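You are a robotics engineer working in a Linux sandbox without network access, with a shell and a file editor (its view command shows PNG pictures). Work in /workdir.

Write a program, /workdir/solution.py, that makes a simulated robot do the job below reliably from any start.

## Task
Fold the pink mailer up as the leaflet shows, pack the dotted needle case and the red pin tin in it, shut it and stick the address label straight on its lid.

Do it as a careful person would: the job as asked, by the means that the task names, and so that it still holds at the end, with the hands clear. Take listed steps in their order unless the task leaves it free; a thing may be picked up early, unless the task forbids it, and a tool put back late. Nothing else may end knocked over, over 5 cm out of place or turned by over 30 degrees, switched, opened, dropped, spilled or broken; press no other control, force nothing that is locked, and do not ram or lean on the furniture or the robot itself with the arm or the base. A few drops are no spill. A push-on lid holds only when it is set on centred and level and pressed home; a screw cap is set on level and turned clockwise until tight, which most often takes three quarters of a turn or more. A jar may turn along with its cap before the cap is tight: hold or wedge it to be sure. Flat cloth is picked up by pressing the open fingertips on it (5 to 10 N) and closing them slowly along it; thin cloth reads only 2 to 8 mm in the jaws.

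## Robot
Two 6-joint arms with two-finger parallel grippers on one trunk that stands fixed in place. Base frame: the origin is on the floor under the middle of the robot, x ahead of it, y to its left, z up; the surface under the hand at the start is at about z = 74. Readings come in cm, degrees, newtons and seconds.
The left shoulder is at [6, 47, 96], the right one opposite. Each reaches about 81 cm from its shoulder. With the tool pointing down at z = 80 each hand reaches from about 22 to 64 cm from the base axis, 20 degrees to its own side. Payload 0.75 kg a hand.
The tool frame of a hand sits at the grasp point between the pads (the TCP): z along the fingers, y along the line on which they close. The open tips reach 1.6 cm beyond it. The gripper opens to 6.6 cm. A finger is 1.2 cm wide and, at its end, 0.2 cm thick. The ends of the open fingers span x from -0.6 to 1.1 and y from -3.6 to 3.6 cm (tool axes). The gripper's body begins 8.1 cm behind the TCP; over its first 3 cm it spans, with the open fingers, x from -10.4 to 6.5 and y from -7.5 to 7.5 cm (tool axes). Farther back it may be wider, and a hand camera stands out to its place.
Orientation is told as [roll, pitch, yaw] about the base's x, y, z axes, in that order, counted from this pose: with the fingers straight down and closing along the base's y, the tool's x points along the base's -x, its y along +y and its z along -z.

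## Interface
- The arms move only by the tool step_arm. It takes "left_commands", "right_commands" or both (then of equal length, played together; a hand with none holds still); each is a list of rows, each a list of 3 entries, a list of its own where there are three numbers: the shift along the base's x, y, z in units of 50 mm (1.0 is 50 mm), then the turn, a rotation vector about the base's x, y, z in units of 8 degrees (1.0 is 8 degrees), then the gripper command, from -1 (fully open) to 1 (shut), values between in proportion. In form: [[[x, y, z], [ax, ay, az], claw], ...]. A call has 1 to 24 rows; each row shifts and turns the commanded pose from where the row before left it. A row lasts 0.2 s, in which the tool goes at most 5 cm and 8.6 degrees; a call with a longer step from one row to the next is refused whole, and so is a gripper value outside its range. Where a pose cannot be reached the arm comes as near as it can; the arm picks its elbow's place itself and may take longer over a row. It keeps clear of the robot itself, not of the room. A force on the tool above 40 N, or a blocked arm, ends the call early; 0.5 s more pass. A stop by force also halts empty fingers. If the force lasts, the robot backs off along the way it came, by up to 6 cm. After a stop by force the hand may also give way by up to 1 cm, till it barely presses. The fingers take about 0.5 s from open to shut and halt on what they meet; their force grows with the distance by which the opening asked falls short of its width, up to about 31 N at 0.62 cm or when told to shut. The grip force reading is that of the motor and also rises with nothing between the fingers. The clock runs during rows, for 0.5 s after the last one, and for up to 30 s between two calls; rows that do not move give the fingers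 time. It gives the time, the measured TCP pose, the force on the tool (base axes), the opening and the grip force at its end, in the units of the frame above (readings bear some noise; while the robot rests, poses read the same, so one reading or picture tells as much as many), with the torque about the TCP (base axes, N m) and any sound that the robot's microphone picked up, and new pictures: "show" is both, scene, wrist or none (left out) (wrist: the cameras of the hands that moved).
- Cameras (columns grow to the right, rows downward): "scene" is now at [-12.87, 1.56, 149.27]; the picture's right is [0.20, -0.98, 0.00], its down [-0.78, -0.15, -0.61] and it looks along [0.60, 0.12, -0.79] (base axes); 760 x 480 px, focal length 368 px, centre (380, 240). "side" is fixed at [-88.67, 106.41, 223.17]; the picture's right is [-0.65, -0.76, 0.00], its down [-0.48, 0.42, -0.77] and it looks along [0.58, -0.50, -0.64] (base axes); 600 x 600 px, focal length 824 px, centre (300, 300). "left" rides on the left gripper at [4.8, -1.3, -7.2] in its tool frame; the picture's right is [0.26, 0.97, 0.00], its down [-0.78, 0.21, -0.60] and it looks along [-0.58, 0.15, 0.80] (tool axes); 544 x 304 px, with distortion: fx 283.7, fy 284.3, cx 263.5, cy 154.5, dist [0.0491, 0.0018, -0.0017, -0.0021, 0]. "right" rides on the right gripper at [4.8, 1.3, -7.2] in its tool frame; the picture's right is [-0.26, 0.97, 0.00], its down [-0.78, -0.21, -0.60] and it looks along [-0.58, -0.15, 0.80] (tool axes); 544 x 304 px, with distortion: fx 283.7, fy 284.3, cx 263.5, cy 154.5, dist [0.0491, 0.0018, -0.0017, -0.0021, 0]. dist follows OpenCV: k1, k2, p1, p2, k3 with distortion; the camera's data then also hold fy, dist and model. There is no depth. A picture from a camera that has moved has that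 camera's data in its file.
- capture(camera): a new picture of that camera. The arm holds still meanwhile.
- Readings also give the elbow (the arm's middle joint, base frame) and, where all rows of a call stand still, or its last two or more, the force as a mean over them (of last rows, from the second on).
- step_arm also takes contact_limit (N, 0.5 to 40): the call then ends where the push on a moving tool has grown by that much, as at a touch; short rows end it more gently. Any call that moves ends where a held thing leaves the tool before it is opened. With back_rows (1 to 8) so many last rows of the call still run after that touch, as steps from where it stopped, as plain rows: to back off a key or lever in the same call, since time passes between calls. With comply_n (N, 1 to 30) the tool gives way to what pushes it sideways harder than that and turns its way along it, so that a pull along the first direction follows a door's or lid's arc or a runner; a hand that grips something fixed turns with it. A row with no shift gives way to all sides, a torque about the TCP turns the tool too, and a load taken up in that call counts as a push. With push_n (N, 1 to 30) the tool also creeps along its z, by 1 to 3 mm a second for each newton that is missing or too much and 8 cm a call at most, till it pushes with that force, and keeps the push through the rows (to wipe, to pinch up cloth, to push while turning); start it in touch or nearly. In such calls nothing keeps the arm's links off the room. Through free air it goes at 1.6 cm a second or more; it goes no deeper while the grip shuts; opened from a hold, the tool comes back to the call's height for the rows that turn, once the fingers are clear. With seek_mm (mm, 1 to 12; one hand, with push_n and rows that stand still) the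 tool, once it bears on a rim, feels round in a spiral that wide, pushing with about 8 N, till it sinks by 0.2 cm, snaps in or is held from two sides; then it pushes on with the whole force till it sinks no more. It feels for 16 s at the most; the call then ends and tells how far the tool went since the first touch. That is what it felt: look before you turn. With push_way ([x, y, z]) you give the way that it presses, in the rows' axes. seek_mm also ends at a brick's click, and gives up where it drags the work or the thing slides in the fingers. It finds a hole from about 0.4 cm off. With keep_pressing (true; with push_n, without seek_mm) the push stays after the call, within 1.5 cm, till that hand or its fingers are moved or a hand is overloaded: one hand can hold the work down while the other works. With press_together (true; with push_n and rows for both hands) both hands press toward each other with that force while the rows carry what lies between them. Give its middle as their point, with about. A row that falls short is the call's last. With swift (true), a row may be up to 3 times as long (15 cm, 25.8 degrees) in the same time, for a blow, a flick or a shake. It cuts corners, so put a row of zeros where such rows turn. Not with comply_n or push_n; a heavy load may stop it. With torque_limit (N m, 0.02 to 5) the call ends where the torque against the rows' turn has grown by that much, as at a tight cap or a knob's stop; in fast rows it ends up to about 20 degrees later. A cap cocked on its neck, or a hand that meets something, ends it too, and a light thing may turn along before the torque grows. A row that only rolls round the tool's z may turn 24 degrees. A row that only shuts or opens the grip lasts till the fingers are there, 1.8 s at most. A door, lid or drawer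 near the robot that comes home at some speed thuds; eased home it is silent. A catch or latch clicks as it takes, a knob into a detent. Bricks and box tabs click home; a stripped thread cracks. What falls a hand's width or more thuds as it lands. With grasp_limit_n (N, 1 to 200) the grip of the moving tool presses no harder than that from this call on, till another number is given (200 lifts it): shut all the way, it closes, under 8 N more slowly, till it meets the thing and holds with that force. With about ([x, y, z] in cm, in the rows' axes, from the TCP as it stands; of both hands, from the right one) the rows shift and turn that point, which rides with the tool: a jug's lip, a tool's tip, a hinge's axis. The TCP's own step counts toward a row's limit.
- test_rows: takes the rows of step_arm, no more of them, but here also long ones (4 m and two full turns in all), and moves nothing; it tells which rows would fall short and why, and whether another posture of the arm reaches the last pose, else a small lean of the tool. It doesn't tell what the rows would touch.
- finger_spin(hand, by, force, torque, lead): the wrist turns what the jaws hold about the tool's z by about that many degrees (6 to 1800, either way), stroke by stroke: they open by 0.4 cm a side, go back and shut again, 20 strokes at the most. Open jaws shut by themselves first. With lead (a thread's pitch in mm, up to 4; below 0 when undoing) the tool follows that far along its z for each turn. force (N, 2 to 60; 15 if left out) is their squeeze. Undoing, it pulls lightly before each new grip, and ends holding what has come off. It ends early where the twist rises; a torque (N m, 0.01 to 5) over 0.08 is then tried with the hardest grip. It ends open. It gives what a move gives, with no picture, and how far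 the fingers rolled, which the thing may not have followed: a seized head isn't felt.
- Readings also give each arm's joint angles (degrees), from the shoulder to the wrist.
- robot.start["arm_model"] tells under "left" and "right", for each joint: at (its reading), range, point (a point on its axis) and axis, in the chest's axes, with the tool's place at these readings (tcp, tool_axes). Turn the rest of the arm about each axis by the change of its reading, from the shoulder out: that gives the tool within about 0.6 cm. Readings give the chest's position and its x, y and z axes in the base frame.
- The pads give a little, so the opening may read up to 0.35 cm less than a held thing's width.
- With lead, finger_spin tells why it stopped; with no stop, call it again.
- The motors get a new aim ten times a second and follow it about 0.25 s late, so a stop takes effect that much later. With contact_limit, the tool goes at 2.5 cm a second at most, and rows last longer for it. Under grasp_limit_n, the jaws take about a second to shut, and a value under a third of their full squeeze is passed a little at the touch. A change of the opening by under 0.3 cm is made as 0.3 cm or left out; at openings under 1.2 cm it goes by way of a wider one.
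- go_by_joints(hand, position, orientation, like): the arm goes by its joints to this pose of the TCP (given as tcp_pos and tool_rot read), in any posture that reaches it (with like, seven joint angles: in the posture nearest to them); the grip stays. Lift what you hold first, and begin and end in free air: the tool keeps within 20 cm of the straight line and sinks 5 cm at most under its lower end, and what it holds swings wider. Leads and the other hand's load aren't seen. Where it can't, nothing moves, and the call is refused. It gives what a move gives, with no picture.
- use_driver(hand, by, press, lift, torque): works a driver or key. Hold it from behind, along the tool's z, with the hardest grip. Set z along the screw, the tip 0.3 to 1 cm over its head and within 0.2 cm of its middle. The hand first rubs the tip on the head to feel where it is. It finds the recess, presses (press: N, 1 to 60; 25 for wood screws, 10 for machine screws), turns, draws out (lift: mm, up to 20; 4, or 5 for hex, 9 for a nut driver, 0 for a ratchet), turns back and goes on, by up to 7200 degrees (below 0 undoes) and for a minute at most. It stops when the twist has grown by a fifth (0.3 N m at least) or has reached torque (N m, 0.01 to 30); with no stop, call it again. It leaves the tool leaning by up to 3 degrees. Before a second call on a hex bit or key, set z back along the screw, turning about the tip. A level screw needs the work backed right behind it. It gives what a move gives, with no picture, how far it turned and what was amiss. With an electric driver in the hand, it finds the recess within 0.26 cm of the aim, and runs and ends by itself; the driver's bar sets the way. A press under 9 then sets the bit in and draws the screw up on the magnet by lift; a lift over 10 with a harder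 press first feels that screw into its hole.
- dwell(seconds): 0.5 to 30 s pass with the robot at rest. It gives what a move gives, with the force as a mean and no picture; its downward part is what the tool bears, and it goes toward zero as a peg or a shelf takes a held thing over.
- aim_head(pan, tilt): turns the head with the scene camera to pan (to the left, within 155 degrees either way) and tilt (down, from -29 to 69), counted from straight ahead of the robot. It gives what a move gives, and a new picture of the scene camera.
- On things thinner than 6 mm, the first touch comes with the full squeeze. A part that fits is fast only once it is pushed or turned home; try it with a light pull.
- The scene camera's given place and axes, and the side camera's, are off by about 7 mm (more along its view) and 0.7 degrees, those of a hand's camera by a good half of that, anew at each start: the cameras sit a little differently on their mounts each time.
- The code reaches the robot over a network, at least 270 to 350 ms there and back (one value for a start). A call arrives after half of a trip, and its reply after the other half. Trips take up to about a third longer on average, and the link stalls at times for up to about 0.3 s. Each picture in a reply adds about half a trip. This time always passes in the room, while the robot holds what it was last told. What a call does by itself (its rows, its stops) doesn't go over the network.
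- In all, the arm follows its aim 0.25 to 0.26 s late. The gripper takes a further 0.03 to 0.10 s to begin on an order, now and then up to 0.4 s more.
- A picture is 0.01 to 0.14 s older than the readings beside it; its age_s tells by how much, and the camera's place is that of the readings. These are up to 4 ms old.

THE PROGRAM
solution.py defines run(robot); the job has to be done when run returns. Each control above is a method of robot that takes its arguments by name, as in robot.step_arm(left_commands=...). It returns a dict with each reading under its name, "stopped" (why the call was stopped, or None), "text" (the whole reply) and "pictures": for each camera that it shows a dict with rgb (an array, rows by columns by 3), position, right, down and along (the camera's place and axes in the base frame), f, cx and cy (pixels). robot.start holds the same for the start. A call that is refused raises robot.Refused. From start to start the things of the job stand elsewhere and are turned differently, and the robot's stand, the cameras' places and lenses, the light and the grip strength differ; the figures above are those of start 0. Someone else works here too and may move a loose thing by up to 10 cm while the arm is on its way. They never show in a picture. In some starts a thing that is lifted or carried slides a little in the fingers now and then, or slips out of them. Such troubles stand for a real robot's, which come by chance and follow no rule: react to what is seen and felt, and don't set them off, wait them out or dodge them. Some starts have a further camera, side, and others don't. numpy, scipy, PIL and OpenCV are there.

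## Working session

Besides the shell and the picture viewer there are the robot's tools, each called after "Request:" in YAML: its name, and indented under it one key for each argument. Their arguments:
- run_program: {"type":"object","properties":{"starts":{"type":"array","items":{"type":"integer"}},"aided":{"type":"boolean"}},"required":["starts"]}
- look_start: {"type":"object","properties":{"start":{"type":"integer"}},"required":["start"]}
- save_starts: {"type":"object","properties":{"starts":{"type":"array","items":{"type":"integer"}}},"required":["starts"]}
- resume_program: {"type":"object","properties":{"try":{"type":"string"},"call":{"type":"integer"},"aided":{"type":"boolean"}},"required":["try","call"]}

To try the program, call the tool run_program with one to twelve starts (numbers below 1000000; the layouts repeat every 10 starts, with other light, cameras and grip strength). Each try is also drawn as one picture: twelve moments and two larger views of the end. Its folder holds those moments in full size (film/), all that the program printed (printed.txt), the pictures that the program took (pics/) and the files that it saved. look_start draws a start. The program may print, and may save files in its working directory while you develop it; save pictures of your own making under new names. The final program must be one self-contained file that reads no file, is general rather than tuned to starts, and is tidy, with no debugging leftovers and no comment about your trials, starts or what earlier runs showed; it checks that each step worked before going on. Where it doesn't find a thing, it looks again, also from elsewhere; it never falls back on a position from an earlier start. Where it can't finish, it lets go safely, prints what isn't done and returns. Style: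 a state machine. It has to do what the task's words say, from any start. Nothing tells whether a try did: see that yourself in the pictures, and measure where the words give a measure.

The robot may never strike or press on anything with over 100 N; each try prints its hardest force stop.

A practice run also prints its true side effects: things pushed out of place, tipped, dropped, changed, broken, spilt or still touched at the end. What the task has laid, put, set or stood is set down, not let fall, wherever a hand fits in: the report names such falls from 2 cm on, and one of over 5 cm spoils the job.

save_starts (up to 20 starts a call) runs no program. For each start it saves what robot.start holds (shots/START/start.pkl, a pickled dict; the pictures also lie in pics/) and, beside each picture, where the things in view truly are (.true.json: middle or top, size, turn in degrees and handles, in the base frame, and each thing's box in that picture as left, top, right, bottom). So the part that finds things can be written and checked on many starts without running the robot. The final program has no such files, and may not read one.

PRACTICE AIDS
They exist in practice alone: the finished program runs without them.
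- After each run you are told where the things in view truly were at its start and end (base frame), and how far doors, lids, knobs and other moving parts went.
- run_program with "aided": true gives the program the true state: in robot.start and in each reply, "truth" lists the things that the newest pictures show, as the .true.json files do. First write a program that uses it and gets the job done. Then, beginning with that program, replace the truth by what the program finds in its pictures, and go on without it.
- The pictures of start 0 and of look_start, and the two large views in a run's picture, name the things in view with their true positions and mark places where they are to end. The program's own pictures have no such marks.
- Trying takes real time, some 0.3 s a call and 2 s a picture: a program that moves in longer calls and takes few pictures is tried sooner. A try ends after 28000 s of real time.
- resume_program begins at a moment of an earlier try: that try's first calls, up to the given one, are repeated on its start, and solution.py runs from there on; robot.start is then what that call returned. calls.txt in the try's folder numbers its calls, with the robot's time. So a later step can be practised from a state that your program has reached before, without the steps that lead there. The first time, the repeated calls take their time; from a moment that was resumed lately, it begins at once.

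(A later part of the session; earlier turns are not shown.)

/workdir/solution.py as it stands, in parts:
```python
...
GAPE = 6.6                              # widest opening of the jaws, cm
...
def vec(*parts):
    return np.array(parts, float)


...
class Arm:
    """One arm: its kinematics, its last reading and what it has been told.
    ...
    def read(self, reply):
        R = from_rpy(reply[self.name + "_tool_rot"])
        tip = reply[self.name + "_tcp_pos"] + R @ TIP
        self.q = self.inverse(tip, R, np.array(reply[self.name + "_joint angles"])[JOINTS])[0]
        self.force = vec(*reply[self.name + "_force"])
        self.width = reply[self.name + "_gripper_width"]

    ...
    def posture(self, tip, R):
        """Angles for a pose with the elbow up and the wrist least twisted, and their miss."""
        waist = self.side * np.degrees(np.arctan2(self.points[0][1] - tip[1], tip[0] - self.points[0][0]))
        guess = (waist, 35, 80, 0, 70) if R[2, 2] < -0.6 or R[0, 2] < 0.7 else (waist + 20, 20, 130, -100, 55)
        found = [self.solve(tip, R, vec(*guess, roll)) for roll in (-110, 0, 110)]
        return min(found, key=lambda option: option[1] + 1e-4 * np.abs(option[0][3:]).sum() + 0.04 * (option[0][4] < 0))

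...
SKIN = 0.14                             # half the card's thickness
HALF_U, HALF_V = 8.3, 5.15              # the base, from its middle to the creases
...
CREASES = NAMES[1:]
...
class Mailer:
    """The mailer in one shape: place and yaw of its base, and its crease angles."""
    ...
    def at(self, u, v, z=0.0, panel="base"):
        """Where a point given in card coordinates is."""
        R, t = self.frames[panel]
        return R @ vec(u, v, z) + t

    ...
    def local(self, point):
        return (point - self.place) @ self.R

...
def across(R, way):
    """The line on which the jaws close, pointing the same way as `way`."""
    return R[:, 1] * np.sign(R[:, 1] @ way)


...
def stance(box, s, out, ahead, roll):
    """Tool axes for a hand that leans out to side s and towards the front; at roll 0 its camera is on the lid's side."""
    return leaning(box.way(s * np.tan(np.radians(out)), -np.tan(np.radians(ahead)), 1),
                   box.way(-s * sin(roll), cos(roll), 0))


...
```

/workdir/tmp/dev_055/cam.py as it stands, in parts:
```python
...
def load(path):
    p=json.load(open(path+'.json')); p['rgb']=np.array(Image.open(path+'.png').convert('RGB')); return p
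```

```bash
cd /workdir; cat dev/geo.py dev/arm.py dev/room.py dev/base.py
```

```text
import copy
import re

import cv2
import numpy as np
from scipy import ndimage
from scipy.optimize import least_squares

HANDS = ("left", "right")
X, Y, Z = np.eye(3)
DOWN = np.diag([-1.0, 1.0, -1.0])       # tool axes at roll = pitch = yaw = 0
TIP = np.array([0.3, 0.0, 1.6])         # middle of the fingertips in the tool frame, cm
GAPE = 6.6                              # widest opening of the jaws, cm
OPEN, SHUT = -1.0, 1.0


# ---------------------------------------------------------------- geometry

def vec(*parts):
    return np.array(parts, float)


def unit(v):
    return np.asarray(v, float) / np.linalg.norm(v)


def turn(rotvec):
    """Rotation matrix of a rotation vector in degrees."""
    return cv2.Rodrigues(np.radians(np.asarray(rotvec, float)))[0]


def rotvec(R):
    """Rotation vector, in degrees, of a rotation matrix."""
    w = vec(R[2, 1] - R[1, 2], R[0, 2] - R[2, 0], R[1, 0] - R[0, 1]) / 2
    s, c = np.linalg.norm(w), (np.trace(R) - 1) / 2
    if s < 1e-6:
        return np.degrees(w if c > 0 else cv2.Rodrigues(R)[0].ravel())
    return np.degrees(w / s * np.arctan2(s, c))


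def from_rpy(rpy):
    return turn(Z * rpy[2]) @ turn(Y * rpy[1]) @ turn(X * rpy[0]) @ DOWN


def to_rpy(R):
    M = R @ DOWN.T
    return np.degrees([np.arctan2(M[2, 1], M[2, 2]), -np.arcsin(M[2, 0]), np.arctan2(M[1, 0], M[0, 0])])


def aim(z, x):
    """Tool axes with the fingers along z and the hand camera on the side of x."""
    z = unit(z)
    x = unit(x - z * (x @ z))
    return np.column_stack([x, np.cross(z, x), z])


def orthonormal(M):
    U, _, Vt = np.linalg.svd(np.asarray(M, float))
    return U @ Vt


def wrap(angle):
    return (angle + 180) % 360 - 180


def sin(angle):
    return np.sin(np.radians(angle))


def cos(angle):
    return np.cos(np.radians(angle))


def jaws(width):
    """Gripper command for an opening in cm."""
    return float(np.clip(1 - 2 * width / GAPE, -1, 1))


# -------------------------------------------------------------------- arms

JOINTS = [0, 1, 3, 4, 5, 6]                             # the joints that move
PLAY = vec(0.14, 0.78, 0.43, 0.2, 0.2, 0.16)            # lag by friction, degrees
STIFFNESS = vec(1.2, 4.6, 4.0, 0.8, 1.5, 0.2)           # N m per degree


class Stopped(Exception):
    """The robot broke off a move."""


class Arm:
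    """One arm: its kinematics, its last reading and what it has been told.

    Poses are those of the point between the fingertips. The joints truly
    stand at their readings plus `offset`, which the hand camera measures.
    """

    def __init__(self, name, start):
        model, chest = start["arm_model"][name], vec(*start["chest position"])
        self.name = name
        self.side = 1 if name == "left" else -1
        self.zero = np.array(model["at"])[JOINTS]
        self.limits = np.array(model["range"])[JOINTS]
        self.points = np.array(model["point"])[JOINTS] + chest
        self.axes = np.array([unit(a) for a in np.array(model["axis"])[JOINTS]])
        self.home_R = orthonormal(np.array(model["tool_axes"]).T)
        self.home_tip = model["tcp"] + chest + self.home_R @ TIP
        self.offset = np.zeros(6)
        self.read(start)
        self.grip = jaws(self.width)
        self.goal, self.told, self.lead = self.q.copy(), self.q.copy(), np.zeros(6)
        self.push, self.trust = np.zeros(3), 0.0

    def forward(self, q):
        """Fingertip place, tool axes and Jacobian (per degree) at these angles."""
        R, t, points, axes = np.eye(3), np.zeros(3), [], []
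        for point, axis, angle in zip(self.points, self.axes, q - self.zero):
            points.append(R @ point + t)
            axes.append(R @ axis)
            Q = turn(axis * angle)
            t, R = t + R @ (point - Q @ point), R @ Q
        tip, axes = R @ self.home_tip + t, np.array(axes)
        return tip, R @ self.home_R, np.vstack([np.radians(np.cross(axes, tip - points).T), axes.T])

    def inverse(self, tip, R, q):
        """Angles near q for a pose, or for the nearest that can be reached, and by how much they miss it."""
        best, damping, (low, high) = None, 1e-4, self.limits.T
        for _ in range(40):
            at, axes, J = self.forward(q)
            miss = np.r_[tip - at, rotvec(R @ axes.T)]
            if best is None or miss @ miss < best[1] @ best[1] - 1e-5:
                best, damping = (q, miss, J), max(damping / 4, 1e-4)
            else:
                (q, miss, J), damping = best, damping * 10
            if np.abs(miss).max() < 5e-3 or damping > 1:
                break
            pull = J.T @ miss
            J = J * ~((q <= low) & (pull < 0) | (q >= high) & (pull > 0))
            step = np.linalg.solve(J.T @ J + damping * np.eye(6), J.T @ miss)
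            q = np.clip(q + step * min(1, 15 / max(np.abs(step).max(), 1e-9)), low, high)
        return best[0], np.abs(best[1]).max()

    def read(self, reply):
        R = from_rpy(reply[self.name + "_tool_rot"])
        tip = reply[self.name + "_tcp_pos"] + R @ TIP
        self.q = self.inverse(tip, R, np.array(reply[self.name + "_joint angles"])[JOINTS])[0]
        self.force = vec(*reply[self.name + "_force"])
        self.width = reply[self.name + "_gripper_width"]

    def pose(self, q=None):
        return self.forward((self.q if q is None else q) + self.offset)[:2]

    @property
    def tip(self):
        return self.pose()[0]

    @property
    def aimed(self):
        return self.pose(self.goal)

    def solve(self, tip, R, near):
        q, miss = self.inverse(tip, R, near + self.offset)
        return q - self.offset, miss

    def posture(self, tip, R):
        """Angles for a pose with the elbow up and the wrist least twisted, and their miss."""
        waist = self.side * np.degrees(np.arctan2(self.points[0][1] - tip[1], tip[0] - self.points[0][0]))
        guess = (waist, 35, 80, 0, 70) if R[2, 2] < -0.6 or R[0, 2] < 0.7 else (waist + 20, 20, 130, -100, 55)
        found = [self.solve(tip, R, vec(*guess, roll)) for roll in (-110, 0, 110)]
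        return min(found, key=lambda option: option[1] + 1e-4 * np.abs(option[0][3:]).sum() + 0.04 * (option[0][4] < 0))

    def swing_to(self, tip, R):
        """Waypoints on a straight line to a pose, the wrist turning the way that its joints allow."""
        start, q = self.aimed[0], self.posture(tip, R)[0]
        parts = int(np.ceil(np.abs(q - self.goal).max() / 30 + 1e-6))
        return [Way(start + (tip - start) * k / parts, self.pose(self.goal + (q - self.goal) * k / parts)[1])
                for k in range(1, parts + 1)]

    def tcp(self, q):
        tip, R, _ = self.forward(q)
        return tip - R @ TIP, R

    def bracing(self, q, push):
        """Joint offsets with which the tool exerts this force."""
        return np.degrees(self.forward(q)[2][:3].T @ push) / 100 / STIFFNESS

    def stiffness(self):
        """The force, per cm, with which the joints resist a shift of the fingertips."""
        J = self.forward(self.q)[2][:3]
        return np.linalg.inv(np.degrees(J / STIFFNESS) @ J.T / 100)


class Way:
    """A waypoint; what is left out stays. `push`, a force to exert there, ends when the hand moves on."""

    def __init__(self, tip=None, R=None, grip=None, push=None, rows=1):
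        self.tip, self.R, self.grip, self.push, self.rows = tip, R, grip, push, rows


class Body:
    """Plays waypoints on both arms, leading each joint by its friction lag."""

    def __init__(self, robot):
        self.robot = robot
        self.left, self.right = self.arms = [Arm(name, robot.start) for name in HANDS]
        self.reply, self.clicks = robot.start, 0

    def other(self, arm):
        return self.right if arm is self.left else self.left

    def note(self, reply):
        self.reply = reply
        self.clicks += bool(re.search(r"heard:.*click", reply["text"]))
        for arm in self.arms:
            arm.read(reply)
        return reply

    @staticmethod
    def spread(paths, step, swing):
        """Cuts lists of waypoints into rows that run together."""
        rows = {arm: [] for arm in paths}
        last = {arm: (*arm.aimed, arm.grip, arm.push) for arm in paths}
        longest = max(len(ways) for ways in paths.values())
        for ways in zip(*(ways + [Way()] * (longest - len(ways)) for ways in paths.values())):
            legs, count = {}, 1
            for arm, way in zip(paths, ways):
                tip, R, grip, push = last[arm]
                last[arm] = (tip if way.tip is None else way.tip, R if way.R is None else way.R,
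                             grip if way.grip is None else way.grip,
                             push * (way.tip is None) if way.push is None else way.push)
                push = push * (way.tip is None or way.push is not None)
                legs[arm] = tip, last[arm][0] - tip, R, rotvec(last[arm][1] @ R.T), push
                count = max(count, way.rows, np.linalg.norm(legs[arm][1]) / step, np.linalg.norm(legs[arm][3]) / swing)
            count = int(np.ceil(count - 0.01))
            for arm, (tip, shift, R, twist, push) in legs.items():
                rows[arm] += [(tip + shift * k, turn(twist * k) @ R, last[arm][2], push + (last[arm][3] - push) * k)
                              for k in np.arange(1, count + 1) / count]
        return rows

    def move(self, paths, step=3.0, swing=6.0, free=True, leading=20, holding=False, show=None, **options):
        """Runs {arm: [Way, ...]}.

        Unless a hand is `holding` something, the move goes on when card slides off the fingers.
        """
        plans = {}
        for arm, rows in self.spread(paths, step, swing).items():
            goal, lead, plans[arm] = arm.goal, arm.lead, []
            braced = goal + arm.bracing(goal, arm.push)
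            for tip, R, grip, push in rows:
                goal, before = arm.solve(tip, R, goal)[0], braced
                braced = goal + arm.bracing(goal, push)
                lead = np.clip(lead + leading * (braced - before), -PLAY, PLAY)
                plans[arm].append((braced + lead, grip, goal, lead, push))
        idle = {arm: (arm.told, arm.grip, arm.goal, arm.lead, arm.push) for arm in self.arms if arm not in plans}
        slips = 0
        while any(plans.values()):
            plans = self.limit_steps(plans)
            pictures = {"show": show} if show and all(len(plan) <= 24 for plan in plans.values()) else {}
            done = self.send({arm: plan[:24] for arm, plan in plans.items()}, {**options, **pictures})
            plans, stop = {arm: plan[done:] for arm, plan in plans.items()}, self.reply["stopped"]
            if stop and ("held thing" not in stop or holding or slips > 5):
                raise Stopped(stop)
            if stop:
                # The stop has taken the preload off both hands, so the idle one gets it back first.
                slips += 1
                plans = {arm: [(arm.told, arm.grip, arm.goal, arm.lead, arm.push)] * 2 + plan
                         for arm, plan in plans.items() if arm not in idle}
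                rows = max(map(len, plans.values()))
                plans.update({arm: [entry] * rows for arm, entry in idle.items() if "push_n" not in options})
        for arm in paths if free else ():
            if not arm.push.any():
                arm.told = arm.told + (1 - arm.trust) * (arm.q - arm.goal)
                arm.trust = 0.6

    @staticmethod
    def limit_steps(plans):
        """Splits rows that the leads have made longer than a row may be."""
        split = {arm: [] for arm in plans}
        for entries in zip(*plans.values()):
            before = {arm: split[arm][-1][0] if split[arm] else arm.told for arm in plans}
            parts = 1
            for arm, entry in zip(plans, entries):
                (p0, R0), (p1, R1) = arm.tcp(before[arm]), arm.tcp(entry[0])
                parts = max(parts, np.linalg.norm(p1 - p0) / 4.7, np.linalg.norm(rotvec(R1 @ R0.T)) / 8.2)
            parts = int(np.ceil(parts))
            for arm, (told, *rest) in zip(plans, entries):
                split[arm] += [(before[arm] + (told - before[arm]) * k / parts, *rest) for k in range(1, parts + 1)]
        return split

    def send(self, plans, options):
        """Plays up to 24 rows; gives how many of them were finished."""
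        commands = {}
        for arm, plan in plans.items():
            poses = [arm.tcp(q) for q in [arm.told] + [entry[0] for entry in plan]]
            commands[arm.name + "_commands"] = [
                [((p1 - p0) / 5).tolist(), (rotvec(R1 @ R0.T) / 8).tolist(), float(entry[1])]
                for (p0, R0), (p1, R1), entry in zip(poses, poses[1:], plan)]
        reply = self.note(self.robot.step_arm(**commands, **options))
        row = int(re.search(r"in row (\d+)|$", reply["stopped"]).group(1) or 1) if reply["stopped"] else 25
        for arm, plan in plans.items():
            arm.told, arm.grip, arm.goal, arm.lead, arm.push = plan[min(row, len(plan)) - 1]
            arm.trust *= "push_n" not in options
        for arm in self.arms:
            if reply["stopped"] or arm.name + " hand out of reach" in reply["text"]:
                arm.goal, arm.told, arm.lead, arm.push, arm.trust = arm.q.copy(), arm.q.copy(), np.zeros(6), np.zeros(3), 0.0
        return row - 1

    def grip(self, arm, grip, limit=None):
        """Works the jaws alone and waits for them."""
        options = {} if limit is None else {"grasp_limit_n": limit}
        arm.grip = grip
        self.note(self.robot.step_arm(**{arm.name + "_commands": [[[0, 0, 0], [0, 0, 0], grip]]}, **options))

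    def go(self, arm, *ways, **options):
        self.move({arm: list(ways)}, **options)

    def insist(self, arm, *ways):
        """Runs a way out of contact, taking it up again from its second point if the robot breaks it off."""
        try:
            self.go(arm, *ways)
        except Stopped:
            self.go(arm, *ways[1:])

# --------------------------------------------------------------- clearance

def hull(tip, R, width=GAPE):
    """Points on a hand that stands at this pose."""
    points = [(x, side * (width / 2 + 0.2 * back), back) for side in (-1, 1) for back in range(0, 10, 2)
              for x in (-0.6 - 0.35 * back, 0.6 + 0.15 * back)]
    points += [(x, y, back) for x in (-3, 2.3) for y in np.linspace(-7.5, 7.5, 9) for back in (9.7, 12)]
    points += [(x, y, back) for y in (-2.3, 0, 2.3) for x, back in (
        (4, 8.3), (6.2, 8.3), (6.2, 10.3), (-6, 13), (-8.7, 11.5), (-10.6, 12.3), (-9.7, 14.5), (-6, 15.5))]
    points += [(x, y, back) for x in (-3, 3) for y in (-3, 3) for back in range(14, 27, 3)]
    return tip + (np.array(points) * (1, 1, -1)) @ R.T


def gap(points, others):
    return float(np.sqrt(((points[:, None] - others) ** 2).sum(-1).min()))


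def ease(arm, tip, R):
    """Degrees by which a pose keeps the joints off their ends and the wrist off straight."""
    q, miss = arm.posture(tip, R)
    return float(min(np.abs(q[:, None] - arm.limits).min(), abs(q[4])) - 20 * miss)


def clearance(points, blocks):
    """Least distance of these points from boxes given as (low corner, high corner)."""
    return min(float(np.linalg.norm(np.maximum(np.maximum(low - points, points - high), 0), axis=1).min())
               for low, high in blocks)


def crowding(cards, blocks, things):
    """How badly each set of points on the board runs into blocks and, less so, into loose things."""
    cost = sum(np.maximum(2 - np.maximum(low - cards, cards - high)[..., :2].max(-1).min(-1), 0) for low, high in blocks)
    for thing in things:
        cost = cost + 0.25 * np.maximum(thing.radius + 0.5 - np.linalg.norm(cards - thing.place, axis=-1).min(-1), 0)
    return cost

# --------------------------------------------------------------------- job

class Lost(Exception):
    """The mailer cannot be made out from anywhere."""


def leaning(up, x):
    """Tool axes for a hand that stands along `up` from its fingertips."""
    return aim(-np.asarray(up, float), x)


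def gaze(arm, target, R, distance):
    """Where the fingertips go for the hand camera to have the target between them."""
    return target - distance * R @ vec(-0.45, 0.13 * arm.side, 0.88)


class Base(Body):
    def __init__(self, robot):
        super().__init__(robot)
        self.belief = Belief()
        self.blocks = [(vec(-30, -70, 70), vec(18, 70, 83.3))]
        self.things, self.views = [], []

    @property
    def box(self):
        return self.belief.box

    def adopt(self, belief):
        self.belief = belief
        for arm in self.arms:
            arm.offset = belief.state[JOINT[arm.name]].copy()

    def report(self, *words):
        pass

    def view(self, name):
        """The newest picture of a camera, taken now if the last move gave none."""
        picture = self.reply.get("pictures", {}).get(name)
        if picture is None:
            picture = self.robot.capture(camera=name)["pictures"][name]
        view = View(name, picture, {arm.name: arm for arm in self.arms}.get(name))
        view.correct(self.belief.state)
        return view

    def rest_pose(self, arm):
        return vec(27, 38 * arm.side, 97), leaning(Z, -X)

    def travel(self, poses, grip=None, **options):
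        """Takes hands to {arm: (tip, R)} on straight lines and lets them settle."""
        paths = {arm: arm.swing_to(*pose) + [Way(rows=1)] for arm, pose in poses.items()}
        for ways in paths.values():
            ways[0].grip = grip
        self.move(paths, step=4.5, swing=8, **options)

    @property
    def level(self):
        """The height of the board."""
        return self.box.place[2] - SKIN

    def survey_pose(self, pan=0, tilt=52):
        """Draws the hands aside and turns the head to the board."""
        self.travel({arm: self.rest_pose(arm) for arm in self.arms}, OPEN)
        self.note(self.robot.aim_head(pan=pan, tilt=tilt))

    def survey(self):
        """Finds the mailer with the head."""
        for pan, tilt in ((0, 52), (12, 58), (-12, 46)):
            self.survey_pose(pan, tilt)
            share = self.belief.search(self.view("scene"))
            self.report("head", round(share, 2), self.belief.state[POSE])
            if share > FITS:
                return True
        return False

    def calibrate(self):
        """Shows the mailer to both hand cameras in several postures, which tells the errors of arms and cameras."""
        place, shares = np.clip(self.box.place, (30, -7, 0), (41, 7, 200)), []
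        for lean, x, out in ((vec(0, 0.5, 1), -X, 4), (vec(-0.1, 0.1, 1), Y, 13), (vec(0.1, 0.2, 1), X, 11),
                             (vec(0.35, 0.6, 1), Y, 6), (vec(-0.3, -0.1, 1), -X, 12)):
            poses = {}
            for arm in self.arms:
                mirror = vec(1, arm.side, 1)
                R = leaning(lean * mirror, x * mirror)
                tip = gaze(arm, place + (2, out * arm.side, 0), R, 14)
                poses[arm] = vec(tip[0], arm.side * max(arm.side * tip[1], 12 + arm.side * place[1]), max(tip[2], 86)), R
            self.travel(poses, show="wrist")
            shares.append([self.belief.observe([self.view(arm.name)], reach=60) for arm in self.arms])
            self.adopt(self.belief)
        self.report("calibrate", np.array(shares).T.ravel())
        return (np.array(shares) > FITS).sum(0).min() >= 3
```

```bash
cd /workdir; cat dev/model.py dev/dry.py dev/dbg.py
```

```text
# ------------------------------------------------------------------ mailer
# Card coordinates, cm: u along the base's long side, v towards the lid.

SKIN = 0.14                             # half the card's thickness
HALF_U, HALF_V = 8.3, 5.15              # the base, from its middle to the creases
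WALL, EAR_U, EAR, LID, TUCK = 5.46, 7.95, 4.72, 9.88, 4.82
RIM_U, INNER_U, FLAP_U, WING_U, WING = 13.85, 14.52, 19.69, 7.25, 4.49


def blank_panels():
    """name: (parent, a point of the crease, the way out from it, outline)."""
    def whole(half):
        return half + [(-u, v) for u, v in half[::-1]]

    def strip(u0, v0, u1, v1):
        return [(u0, -v0), (u1, -v1), (u1, v1), (u0, v0)]

    panels = {
        "base": (None, (0, 0), (0, 1), whole([(8.3, -5.15), (8.3, 5.15)])),
        "front": ("base", (0, -5.15), (0, -1), whole([(7.95, -5.15), (7.95, -10.6), (1.15, -10.6), (0.6, -9.65)])),
        "back": ("base", (0, 5.15), (0, 1), whole([(7.95, 5.15), (7.95, 10.62)])),
        "lid": ("back", (0, 10.62), (0, 1), whole([(7.25, 10.62), (7.25, 20.5)])),
        "tuck": ("lid", (0, 20.5), (0, 1), whole([(6.72, 20.5), (6.7, 23.58), (6.03, 24.75), (4.9, 25.32)])),
    }
    ear = [(7.95, 5.42), (12.67, 5.42), (12.68, 8.8), (10.17, 10.27), (7.95, 10.4)]
    wing = [(7.25, 10.75), (9.03, 11.47), (10.52, 13.04), (11.73, 15.0), (11.74, 18.27), (7.25, 19.85)]
    for s in (1, -1):
        for kind, parent, u, outline in (
                ("outer", "base", HALF_U, strip(HALF_U, 5.3, RIM_U, 5.3)),
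                ("rim", ("outer", s), RIM_U, strip(RIM_U, 4.9, INNER_U, 4.87)),
                ("inner", ("rim", s), INNER_U, strip(INNER_U, 4.87, FLAP_U, 4.58)),
                ("front ear", "front", EAR_U, [(u, -v) for u, v in ear]),
                ("back ear", "back", EAR_U, ear),
                ("wing", "lid", WING_U, wing)):
            panels[kind, s] = (parent, (s * u, 0), (s, 0), [(s * a, b) for a, b in outline])
    return panels


PANELS = blank_panels()
NAMES = list(PANELS)
CREASES = NAMES[1:]


def inside_outline(outline, point):
    return cv2.pointPolygonTest(np.float32(outline), (float(point[0]), float(point[1])), False) > 0


def edge_samples():
    """Points along all panel edges: panel, place, outward normal, and if it is a cut."""
    rows = []
    for k, name in enumerate(NAMES):
        outline = np.array(PANELS[name][3], float)
        kin = [p[3] for other, p in PANELS.items() if name == p[0] or other == PANELS[name][0]]
        for a, b in zip(outline, np.roll(outline, -1, axis=0)):
            length = np.linalg.norm(b - a)
            normal = vec(b[1] - a[1], a[0] - b[0]) / length
            normal *= -1 if inside_outline(outline, (a + b) / 2 + 0.05 * normal) else 1
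            for along in np.linspace(0.3, length - 0.3, int(length / 0.45)) if length > 1 else ():
                point = a + (b - a) * along / length
                rows.append((k, *point, 0, *normal, 0, not any(inside_outline(o, point + 0.05 * normal) for o in kin)))
    rows = np.array(rows, float)
    return rows[:, 0].astype(int), rows[:, 1:4], rows[:, 4:7], rows[:, 7] > 0


def panel_chart():
    """Which panel lies at each point of the flat blank, 20 cells to the cm."""
    chart = np.full((760, 840), -1, np.int16)
    for k, name in enumerate(NAMES):
        cv2.fillPoly(chart, [np.round((np.array(PANELS[name][3]) + (21, 12)) * 20).astype(np.int32)], k)
    return chart


EDGE_PANEL, EDGE_POINT, EDGE_NORMAL, EDGE_CUT = edge_samples()
CHART = panel_chart()
RIMS = {name: np.concatenate([np.linspace((*a, 0), (*b, 0), 5) for a, b in zip(outline, outline[1:] + outline[:1])])
        for name, (_, _, _, outline) in PANELS.items()}


class Mailer:
    """The mailer in one shape: place and yaw of its base, and its crease angles."""

    def __init__(self, place, yaw, angles):
        self.place, self.yaw, self.angle = np.array(place, float), float(yaw), dict(zip(CREASES, angles))
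        self.R = turn(Z * yaw)
        self.u, self.v = self.R[:, 0], self.R[:, 1]
        self.frames, self.hinges, self.chains = {"base": (self.R, self.place)}, {}, {"base": []}
        for name in CREASES:
            parent, point, out, _ = PANELS[name]
            (R, t), point, axis = self.frames[parent], vec(*point, 0), np.cross(vec(*out, 0), Z)
            Q = turn(axis * self.angle[name])
            self.frames[name] = R @ Q, t + R @ (point - Q @ point)
            self.hinges[name] = R @ point + t, R @ axis
            self.chains[name] = self.chains[parent] + [name]

    def bent(self, angles):
        return Mailer(self.place, self.yaw, [angles.get(name, self.angle[name]) for name in CREASES])

    def at(self, u, v, z=0.0, panel="base"):
        """Where a point given in card coordinates is."""
        R, t = self.frames[panel]
        return R @ vec(u, v, z) + t

    def way(self, u, v, z):
        """A direction given in the base's axes."""
        return self.R @ vec(u, v, z)

    def local(self, point):
        return (point - self.place) @ self.R

    def edges(self):
        """Edge samples in the room: place, outward normal, normal of the face."""
        R = np.array([self.frames[name][0] for name in NAMES])[EDGE_PANEL]
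        t = np.array([self.frames[name][1] for name in NAMES])[EDGE_PANEL]
        return np.einsum("nij,nj->ni", R, EDGE_POINT) + t, np.einsum("nij,nj->ni", R, EDGE_NORMAL), R[:, :, 2]

    def cast(self, origin, rays):
        """How far along each ray the first panel lies (inf for none), and which it is."""
        depth, panel = np.full(rays.shape[:-1], np.inf), np.full(rays.shape[:-1], -1)
        for k, name in enumerate(NAMES):
            R, t = self.frames[name]
            start, way = (origin - t) @ R, rays @ R
            far = (np.copysign(SKIN, start[2]) - start[2]) / np.where(np.abs(way[..., 2]) < 1e-6, 1e-6, way[..., 2])
            column = np.clip((start[0] + far * way[..., 0] + 21) * 20 + 0.5, 0, 839).astype(int)
            row = np.clip((start[1] + far * way[..., 1] + 12) * 20 + 0.5, 0, 759).astype(int)
            hit = (CHART[row, column] == k) & (far > 0) & (far < depth)
            depth[hit], panel[hit] = far[hit], k
        return depth, panel
# dry run: python3 dev/dry.py start  (uses solution.py; perfect robot, belief = expectation)
import sys,pickle,json,glob,numpy as np
from scipy.spatial import cKDTree
from scipy import ndimage
G={}; exec(open('/workdir/solution.py').read(),G); globals().update({k:v for k,v in G.items() if not k.startswith('__')})
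np.set_printoptions(precision=1,suppress=True,linewidth=200)
def truth(s):
    T={}
    for k in (s%10,s%10+10):
        for f in glob.glob(f'/workdir/shots/{k}/pics/*.true.json'):
            for t in json.load(open(f))['things']: T[t['name']]=t
    return T
def dense(width,side):
    P=[];K=[]
    def box(k,xs,ys,ds):
        for x in xs:
            for y in ys:
                for d in ds: P.append((x,y,-d)); K.append(k)
    L=lambda a,b:np.linspace(a,b,int(abs(b-a)/.7)+2)
    for d in np.arange(0,9.6,.5):
        for s in (-1,1): box('tip' if d<3.1 else 'finger',L(-min(.6+.42*d,3.5),min(.6+.15*d,1.7)),s*(width/2+L(0,min(.2+.25*d+.3*max(d-4,0),2.6))),[d])
    box('rail',L(-3,2.3),L(-7.5,7.5),[9.7,10.8,12])
    box('cube',L(3.7,6.2),L(-1.1,1.1)-1.3*side,[8.3,9.3,10.3])
    for x,d in ((-10.6,12.3),(-9.6,11.9),(-8.7,11.5),(-7.7,12.4),(-6.7,13.4),(-10.2,13.4),(-9.7,14.5),(-7.8,15),(-6,15.5),(-4.7,14)): box('d405',[x],L(-2.3,2.3),[d])
    for a in range(0,360,30): box('wrist',[3.3*cos(a)],[3.3*sin(a)],L(13,24))
    return np.array(P),np.array(K)
DT=[ndimage.distance_transform_edt(np.pad(CHART!=k,300,constant_values=True))/20 for k in range(len(NAMES))]
def to_panels(box,P):
    out=[]
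    for k,n in enumerate(NAMES):
        R,t=box.frames[n]; l=(P-t)@R
        r=np.clip(((l[:,1]+12)*20+300.5).astype(int),0,1359); c=np.clip(((l[:,0]+21)*20+300.5).astype(int),0,1439)
        out.append(np.hypot(DT[k][r,c],l[:,2])-SKIN)
    return np.array(out)
def to_box(P,lo,hi): return np.linalg.norm(np.maximum(np.maximum(lo-P,P-hi),0),axis=1)
class Dry:
    class Refused(Exception): pass
    def __init__(s,n):
        s.start=pickle.load(open(f'/workdir/shots/{n}/start.pkl','rb')); s.T=truth(n); s.t=0; s.calls=0
        s.arms={h:Arm(h,s.start) for h in HANDS}; s.cmd={h:a.tcp(a.q) for h,a in s.arms.items()}; s.w={h:6.6 for h in HANDS}
    def reply(s,dt):
        s.t+=dt+.9; s.calls+=1; s.w={h:max(w,.2) for h,w in s.w.items()}; r=dict(t=s.t,stopped=None,text='',pictures={})
        for h,a in s.arms.items():
            p,R=a.tcp(a.q); M=R@DOWN.T; q=np.zeros(7); q[JOINTS]=a.q
            r.update({h+'_tcp_pos':p,h+'_tool_rot':np.degrees([np.arctan2(M[2,1],M[2,2]),-np.arcsin(M[2,0]),np.arctan2(M[1,0],M[0,0])]),h+'_joint angles':q,h+'_force':[0,0,0],h+'_gripper_width':s.w[h],h+'_gripper_force':0})
        return r
    def step_arm(s,**k):
        for h,a in s.arms.items():
            rows=k.get(h+'_commands',[]); assert len(rows)<=24
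            for sh,tw,g in rows:
                assert np.linalg.norm(sh)<=1 and np.linalg.norm(tw)*8<=8.6 and abs(g)<=1,(sh,tw,g)
                p,R=s.cmd[h]; s.cmd[h]=p,R=p+5*np.array(sh),turn(8*np.array(tw))@R; a.q=a.inverse(p+R@TIP,R,a.q)[0]; s.w[h]=(1-g)/2*6.6 if k.get('grasp_limit_n')!=6 else 5.3
        return s.reply(.2*max(len(k.get(h+'_commands',[])) for h in HANDS))
    def dwell(s,seconds): return s.reply(seconds)
    def __getattr__(s,n): return lambda **k:s.reply(.5)
LAST=[None]; _bent=Mailer.bent; _way=Way.__init__; _move=Body.move
def bent(self,a): LAST[0]=_bent(self,a); return LAST[0]
def way(self,*a,**k): _way(self,*a,**k); self.shape,LAST[0]=LAST[0],None
Mailer.bent=bent; Way.__init__=way
LIM=float(sys.argv[2]) if len(sys.argv)>2 else .6
def move(self,paths,step=3.0,swing=6.0,**k):
    worst={}; f=sys._getframe(1)
    while f.f_code.co_name in('go','travel','touch','approach','leave','hold','press'): f=f.f_back
    def low(key,v,info=''):
        if v<worst.get(key,(1e9,))[0]: worst[key]=(v,info)
    lab=self.robot.T['address label']['centre']; save={a:(a.goal,a.grip,a.push) for a in self.arms}; box=self.box
    for i in range(max(len(w) for w in paths.values())):
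        leg={a:w[i:i+1] for a,w in paths.items()}; shapes=[w[0].shape for w in leg.values() if w and w[0].shape is not None]
        if shapes: box=shapes[0]
        rows=self.spread(leg,1.5,6); n=len(next(iter(rows.values())))
        for j in range(n):
            for a in rows:
                tip,R,a.grip,a.push=rows[a][j]; q0=a.goal; a.goal,miss=a.solve(tip,R,a.goal); h=a.name[0]
                low(h+' reach',LIM+.05-miss,f'@{i}'); low(h+' q5',abs(a.goal[4])/20,f'{a.goal} @{i}'); low(h+' limit',np.abs(a.goal[:,None]-a.limits).min()/5,f'{a.goal} @{i}')
            if shapes and j<n-1: continue
            P={}
            for a in self.arms:
                p,K=dense((1-a.grip)/2*6.6,a.side); tip,R=a.aimed; P[a]=p=tip+p@R.T; h=a.name[0]; m=K!='tip'
                if a not in rows and not shapes: continue
                d=to_panels(box,p[m]); k0,k1=np.unravel_index(d.argmin(),d.shape); low(f'{h} {K[m][k1]}-{NAMES[k0]}',d.min(),f'@{i}')
                low(h+' table',(p[m,2]-box.place[2]+SKIN).min(),f'{K[m][p[m,2].argmin()]}@{i}'); low(h+' tips-table',(p[:,2]-box.place[2]+SKIN).min()+LIM+.15,f'@{i}')
                d=to_box(p[m],vec(lab[0]-1.5,lab[1]-6,0),vec(lab[0]+10.5,lab[1]+6,82.4)); low(h+' feeder',d.min()-.7,f'{K[m][d.argmin()]}@{i}')
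                d=to_box(p,vec(-20,-60,70),vec(18,60,83.3)); low(h+' plate',d.min()-.7,f'{K[d.argmin()]}@{i}')
            low('hands',cKDTree(P[self.left]).query(P[self.right])[0].min()-1,f'@{i}')
    for a in self.arms: a.goal,a.grip,a.push=save[a]
    bad=[f'{k} {v:.1f} {i}' for k,(v,i) in worst.items() if v<LIM]
    if bad: print(f'    [{f.f_code.co_name}:{f.f_lineno}]','; '.join(bad))
    LAST[0]=None
    return _move(self,paths,step,swing,**k)
Body.move=move
class V0:
    arm=None
    def within(s,o,a): return 'frame'
def fake_spot(name,view,level,doubt=0.1,near=None,within=14.):
    t=object.__new__(Thing); t.name=name; t.misfit=0; t.whole=1; t.radius=THINGS[name][1]/2
    tr=ROBOT.T[{'label':'address label','needle case':'dotted needle case','pin tin':'red pin tin'}[name]]
    t.yaw=0 if view=='frame' else (tr['yaw']+90*(name=='label')+90)%180-90
    t.place=vec(*tr['centre'][:2],level) if near is None else np.array(near,float)
    return t
G['spot']=fake_spot
Base.view=lambda s,n:V0()
def observe(self,*a,**k): return 1.0
Belief.observe=observe
def search(self,view,span=0):
    if not getattr(self,'seen',0): m=ROBOT.T['pink mailer']; self.state[POSE]=*m['centre'][:2],75.04,m['yaw']; self.seen=1
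    return 1.0
Belief.search=search
def force(name,before=None):
    f=getattr(Job,name)
    def g(self,*a,**k):
        f(self,*a,**k)
        if before: before(self,*a)
        return True
    setattr(Job,name,g)
def lifted(self,arm,name,aside): self.belief.state[CREASE[name]]=17+9*('ear' in name[0])
force('lift_edge',lifted)
for m in ('take_flap','hold_side','pick'): force(m)
Job.shown=lambda s,n:True
import os
def clicked(self,s): self.clicks+=1
_ss=Job.side_shut
def side_shut(self,s):
    r=_ss(self,s)
    if not r and self.visits[f"fold the {'left' if s<0 else 'right'} side"]>=int(os.environ.get('TRY',1)): self.clicks+=1; r=_ss(self,s); self.clicks-=1
    return r
Job.side_shut=side_shut; force('latch_side',clicked)
_bw=Job.bend_wing; _bt=Job.bend_tuck
def pinching(f):
    def g(self,*a): ROBOT.floor=.3; f(self,*a); ROBOT.floor=.2
    return g
for n in sys.argv[1].split(','):
    print('== start',n); ROBOT=Dry(int(n.split(':')[0]))
    if ':' in n:
        m=ROBOT.T['pink mailer']; y=float(n.split(':')[1]); b=ROBOT.T['black project board']['centre']; m['yaw']=y; m['centre']=[b[0]+7.35*sin(y),b[1]-7.35*cos(y),75]
    G['DRY']=ROBOT; G['dry_main'](ROBOT); print('sim time',round(ROBOT.t),'calls',ROBOT.calls)
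ARM_MODEL={'left': {'at': [42.39, 14.3, 0.0, 82.33, 0.0, 84.36, 42.16], 'range': [[-175.0, 175.0], [-104.0, 70.0], [0.0, 0.0], [2.0, 178.0], [-175.0, 175.0], [-105.0, 126.0], [-175.0, 175.0]], 'point': [[6.0, 47.0, -4.8], [6.0, 47.0, 0.0], [6.0, 47.0, 0.0], [15.73, 38.11, 27.6], [30.41, 24.72, 25.29], [37.74, 18.02, 24.14], [37.61, 18.15, 13.66]], 'axis': [[0.0, 0.0, -1.0], [0.6742, 0.7386, 0.0], [0.0, 0.0, 0.0], [0.6742, 0.7386, 0.0], [-0.7336, 0.6697, 0.1155], [0.6742, 0.7386, 0.0], [0.0128, -0.0117, 0.9999]], 'slides': [False, False, False, False, False, False, False], 'tcp': [37.49, 18.26, 4.16], 'tool_axes': [[-0.9999, 0.0032, 0.0121], [0.0033, 0.9999, 0.0116], [-0.012, 0.0117, -0.9999]]}, 'right': {'at': [51.75, 15.18, 0.0, 77.61, 0.17, 88.13, 51.47], 'range': [[-175.0, 175.0], [-104.0, 70.0], [0.0, 0.0], [2.0, 178.0], [-175.0, 175.0], [-105.0, 126.0], [-175.0, 175.0]], 'point': [[6.0, -47.0, -4.81], [6.0, -47.0, 0.0], [6.0, -47.0, 0.0], [14.42, -36.32, 27.39], [26.79, -20.63, 26.42], [32.97, -12.79, 25.93], [32.84, -12.9, 15.46]], 'axis': [[0.0, 0.0, 1.0], [-0.7853, 0.6191, 0.0], [0.0, 0.0, 0.0], [-0.7853, 0.6191, 0.0], [0.6184, 0.7844, -0.0487], [-0.7852, 0.6192, 0.003], [-0.0123, -0.0108, -0.9999]], 'slides': [False, False, False, False, False, False, False], 'tcp': [32.73, -13.0, 5.96], 'tool_axes': [[-0.9999, -0.0038, 0.0116], [-0.004, 0.9999, -0.0107], [-0.0115, -0.0108, -0.9999]]}}
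import time,pickle
np.set_printoptions(precision=2,suppress=True,linewidth=200)
LOG=[];T={}
KNOWN={'t','taken','chest position','chest axes','head pan, tilt'}|{h+'_'+k for h in HANDS for k in ['tcp_pos','tool_rot','force','wrist_torque','gripper_width','gripper_force','joint angles','elbow']}
class Spy:
    def __init__(s,r): s.r=r; s.start=dict(r.start); print('model' if 'arm_model' in s.start else 'nomodel',end=' '); s.start.setdefault('arm_model',ARM_MODEL); s.Refused=r.Refused; s.log('start',r.start,{})
    def log(s,n,r,k):
        T['now']=set()
        for t in r.get('truth') or []: T[t['name']]=t; T['now'].add(t['name'])
        LOG.append({a:(v if a!='pictures' else {c:{a:b for a,b in p.items() if a!='rgb'} for c,p in v.items()}) for a,v in r.items()}); LOG[-1].update(real=time.time(),call=n,args=k)
        for l in r['text'].split('\n'):
            if l.split(':')[0] in KNOWN or any(w in l for w in('joints allow','mean force','still pressing','changed by as much','stops so far')): continue
            print('   !',len(LOG)-1,l[:200])
        return r
    def __getattr__(s,n): return lambda **k:s.log(n,getattr(s.r,n)(**k),k)
def tstate():
    if 'pink mailer' not in T: return ''
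    m=T['pink mailer']; ab=lambda n:''.join(w[0] for w in n.split()[2:]).upper()
    return f"M{m['centre']}{m['yaw']:.0f}/{m['tilt']} "+' '.join(f"{ab(n)}={T[n]['now']:.0f}" for n in sorted(T['now']) if 'now' in T[n] and abs(T[n]['now'])>1.5)
WATCH=[]
def watch():
    t=T.get(WATCH[0]); m=T.get('pink mailer')
    if not t or not m: return ''
    c,u,v=tframe(); d=vec(*t['centre'])-c
    return f"{'' if WATCH[0] in T['now'] else 'old '}{t['centre']} uvz{vec(d@u,d@v,d[2])} yaw{t['yaw']-m['yaw']:.0f}/{t['tilt']} M{m['centre']}{m['yaw']:.0f}"
def tframe():
    m=T['pink mailer']; c=vec(*m['centre']); c[2]=74.9; y=m['yaw']
    return c,vec(cos(y),sin(y),0),vec(-sin(y),cos(y),0)
def run(robot):
    import sys,traceback
    old=sys.stdout; sys.stdout=open('out.txt','w'); t0=time.time()
    try: main(Spy(robot))
    except Exception as e: print('EXC',repr(e),[(f.name,f.lineno) for f in traceback.extract_tb(e.__traceback__)[1:]])
    finally:
        print('real',round(time.time()-t0)); sys.stdout.close(); sys.stdout=old
        pickle.dump(LOG,open('log.pkl','wb'))
class Dev(Job):
    def report(self,*w):
        if w[0]=='##':
            WATCH[:]=[v for k,v in (('needle','dotted needle case'),('pin tin','red pin tin'),('label','address label')) if k in w[1]]
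            print('##',w[1],'n',len(LOG)-1+OFFSET[0],'t',round(self.reply['t'])); return
        print(*w, '|',tstate() if not WATCH or w[0]=='look' else watch()) if T else print(*w)
        if w[0]=='look':
            b=self.box; print('     n',len(LOG)-1+OFFSET[0],'t',round(self.reply['t']),b.place,round(b.yaw,1),{short(n):round(a) for n,a in b.angle.items() if abs(a)>2})
    def checkpoint(self,state,stopped):
        if not stopped and state: save(self,state)
def main(robot):
    j=Dev(robot); state=restore(j) or 'get bearings'
    if 'tweak' in globals(): state=tweak(j,state) or state
    stuck=j.work(state); j.retire(); print('END',stuck,{k:v for k,v in j.visits.items() if v>1},round(j.reply['t']))
dry_main=main
def short(n): return n if isinstance(n,str) else 'LR'[n[1]>0]+''.join(w[0] for w in n[0].split())
OFFSET=[0]
def save(j,stage):
    if 'DRY' in globals(): return
    last=max(i for i,r in enumerate(LOG) if r['call']!='capture')
    extra={k:v for k,v in vars(j).items() if k not in('robot','left','right','arms','reply','belief','things','views')}; extra['things']=[dict(vars(t)) for t in j.things]
    pickle.dump(dict(t=j.reply['t'],tip=j.reply['left_tcp_pos'],stage=stage,call=last+OFFSET[0],state=j.belief.state,cover=j.belief.cover,arms=[dict(vars(a)) for a in j.arms],extra=extra),open(f'ck_{last+OFFSET[0]:03}_{stage.replace(" ","_")}.pkl','wb'))
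def restore(j):
    import base64,zlib
    if 'DRY' in globals() or j.reply['t']<1: return None
    c=min(pickle.loads(zlib.decompress(base64.b64decode(CK))),key=lambda c:abs(c['t']-j.reply['t'])+np.abs(np.subtract(c['tip'],j.reply['left_tcp_pos'])).sum())
    j.belief.state,j.belief.cover=c['state'],c['cover']; vars(j).update(c['extra']); OFFSET[0]=c['call']
    for k,v in enumerate(j.things): j.things[k]=object.__new__(Thing); vars(j.things[k]).update(v)
    j.visits={**dict.fromkeys(STATES,0),**j.visits}
    for a,v in zip(j.arms,c['arms']): vars(a).update(v)
    print('restored',c['stage'],c['call'],c['t'],j.reply['t']); return c['stage']
```

```bash
cd /workdir; cat > tmp/skew.py <<'E'
import numpy as np,pickle
G={}; exec(open('/workdir/solution.py').read(),G); globals().update({k:v for k,v in G.items() if not k.startswith('__')})
np.set_printoptions(precision=1,suppress=True,linewidth=200)
st=pickle.load(open('shots/2/start.pkl','rb'))
box=Mailer(vec(35.5,0,75),-90,np.zeros(len(CREASES))); s=-1
def low(inward,height,lean,ahead,roll):
    R=stance(box,s,lean,ahead,roll); a=across(R,box.v); tip=box.at(s*(HALF_U-inward),2.2,height)-a*GAPE
    P=np.array([tip+R[:,0]*(0.6+0.15*d)-R[:,2]*d-a*t*(0.2+0.25*d) for d in np.arange(0,5,.2) for t in (0,1)])
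    L=box.local(P); m=(L[:,2]<5.5)&(L[:,1]>-5.3)
    g=s*L[m,0]-HALF_U-SKIN
    return g.min(),L[m][g.argmin()]
for ahead in (22,26):
  for inward,height,lean in ((0.35,6.8,12),(0.35,6.3,12),(0.55,6.1,10),(0.65,5.75,-2)):
    print(ahead,inward,lean,[(r,round(low(inward,height,lean,ahead,r)[0],2)) for r in range(100,118,3)],low(inward,height,lean,ahead,108)[1])
for name,s in (('left',-1),('right',1)):
  a=Arm(name,st)
  for x,y,yaw in ((35.5,0,-90),(35.5,5,-90),(35.5,5,-100),(35.5,5,-80),(35.5,-5,-80),(35.5,-5,-100),(41,0,-90)):
    box=Mailer(vec(x,y,75),yaw,np.zeros(len(CREASES)))
    o=[]
    for lean,ahead in ((12,26),(8,26),(12,22)):
      for inward,h in ((-8.8,4.7),(0.35,6.3)):
        R=stance(box,s,lean,ahead,107); q,m=a.posture(box.at(s*(HALF_U-inward),2.2,h)-across(R,box.v)*3.3,R); o.append(f'{q[3]:.0f},{q[4]:.0f},{q[5]:.0f}')
    print(name,x,y,yaw,o)
E
python3 tmp/skew.py
```

```text
22 0.35 12 [(100, np.float64(-0.02)), (103, np.float64(0.29)), (106, np.float64(0.6)), (109, np.float64(0.91)), (112, np.float64(1.21)), (115, np.float64(1.51))] [-9.2 -3.7  4.1]
22 0.35 12 [(100, np.float64(-0.02)), (103, np.float64(0.29)), (106, np.float64(0.6)), (109, np.float64(0.91)), (112, np.float64(1.21)), (115, np.float64(1.51))] [-9.2 -3.7  3.6]
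22 0.55 10 [(100, np.float64(-0.22)), (103, np.float64(0.09)), (106, np.float64(0.4)), (109, np.float64(0.71)), (112, np.float64(1.02)), (115, np.float64(1.32))] [-9.1 -3.7  3.5]
22 0.65 -2 [(100, np.float64(-0.75)), (103, np.float64(-0.42)), (106, np.float64(-0.06)), (109, np.float64(0.27)), (112, np.float64(0.59)), (115, np.float64(0.92))] [-8.6 -4.7  5.4]
26 0.35 12 [(100, np.float64(-0.05)), (103, np.float64(0.25)), (106, np.float64(0.55)), (109, np.float64(0.84)), (112, np.float64(1.14)), (115, np.float64(1.43))] [-9.2 -3.5  3.7]
26 0.35 12 [(100, np.float64(-0.05)), (103, np.float64(0.25)), (106, np.float64(0.55)), (109, np.float64(0.84)), (112, np.float64(1.14)), (115, np.float64(1.43))] [-9.2 -3.5  3.2]
26 0.55 10 [(100, np.float64(-0.25)), (103, np.float64(0.05)), (106, np.float64(0.35)), (109, np.float64(0.65)), (112, np.float64(0.95)), (115, np.float64(1.24))] [-9.  -3.6  3.1]
26 0.65 -2 [(100, np.float64(-0.85)), (103, np.float64(-0.53)), (106, np.float64(-0.21)), (109, np.float64(0.11)), (112, np.float64(0.43)), (115, np.float64(0.75))] [-8.4 -5.   5.4]
left 35.5 0 -90 ['-55,15,175', '-39,26,165', '-53,20,175', '-38,31,164', '-37,15,156', '-28,27,153']
left 35.5 5 -90 ['-76,10,-169', '-45,21,168', '-68,15,-175', '-43,26,166', '-40,10,153', '-30,21,152']
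left 35.5 5 -100 ['-32,4,131', '-33,15,144', '-47,9,148', '-36,20,148', '4,9,95', '-16,18,125']
left 35.5 5 -80 ['-72,18,-156', '-49,27,-175', '-62,23,-165', '-40,34,175', '-56,16,-174', '-37,27,171']
left 35.5 -5 -80 ['-51,27,-171', '-36,39,175', '-46,32,-175', '-35,44,174', '-38,27,175', '-30,38,168']
left 35.5 -5 -100 ['-33,14,143', '-28,26,144', '-37,19,147', '-29,31,146', '-15,17,124', '-17,29,133']
left 41 0 -90 ['-43,14,157', '-32,26,152', '-43,19,157', '-32,32,153', '-22,16,135', '-21,28,140']
right 35.5 0 -90 ['-55,15,175', '-39,26,165', '-53,20,175', '-38,31,164', '-37,15,156', '-28,27,153']
right 35.5 5 -90 ['-49,20,173', '-35,32,162', '-45,25,170', '-34,37,162', '-33,20,156', '-25,33,153']
right 35.5 5 -100 ['-51,27,-170', '-36,39,175', '-46,32,-175', '-35,44,174', '-38,27,175', '-30,38,168']
right 35.5 5 -80 ['-33,14,143', '-28,26,144', '-37,19,148', '-29,31,146', '-15,17,124', '-17,29,133']
right 35.5 -5 -80 ['-32,4,131', '-33,15,144', '-47,9,148', '-36,20,148', '4,9,95', '-16,18,125']
right 35.5 -5 -100 ['-73,18,-156', '-49,27,-175', '-62,23,-165', '-40,34,175', '-56,16,-174', '-37,27,171']
right 41 0 -90 ['-43,14,157', '-32,26,152', '-43,19,158', '-32,32,153', '-22,16,135', '-21,28,140']
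```

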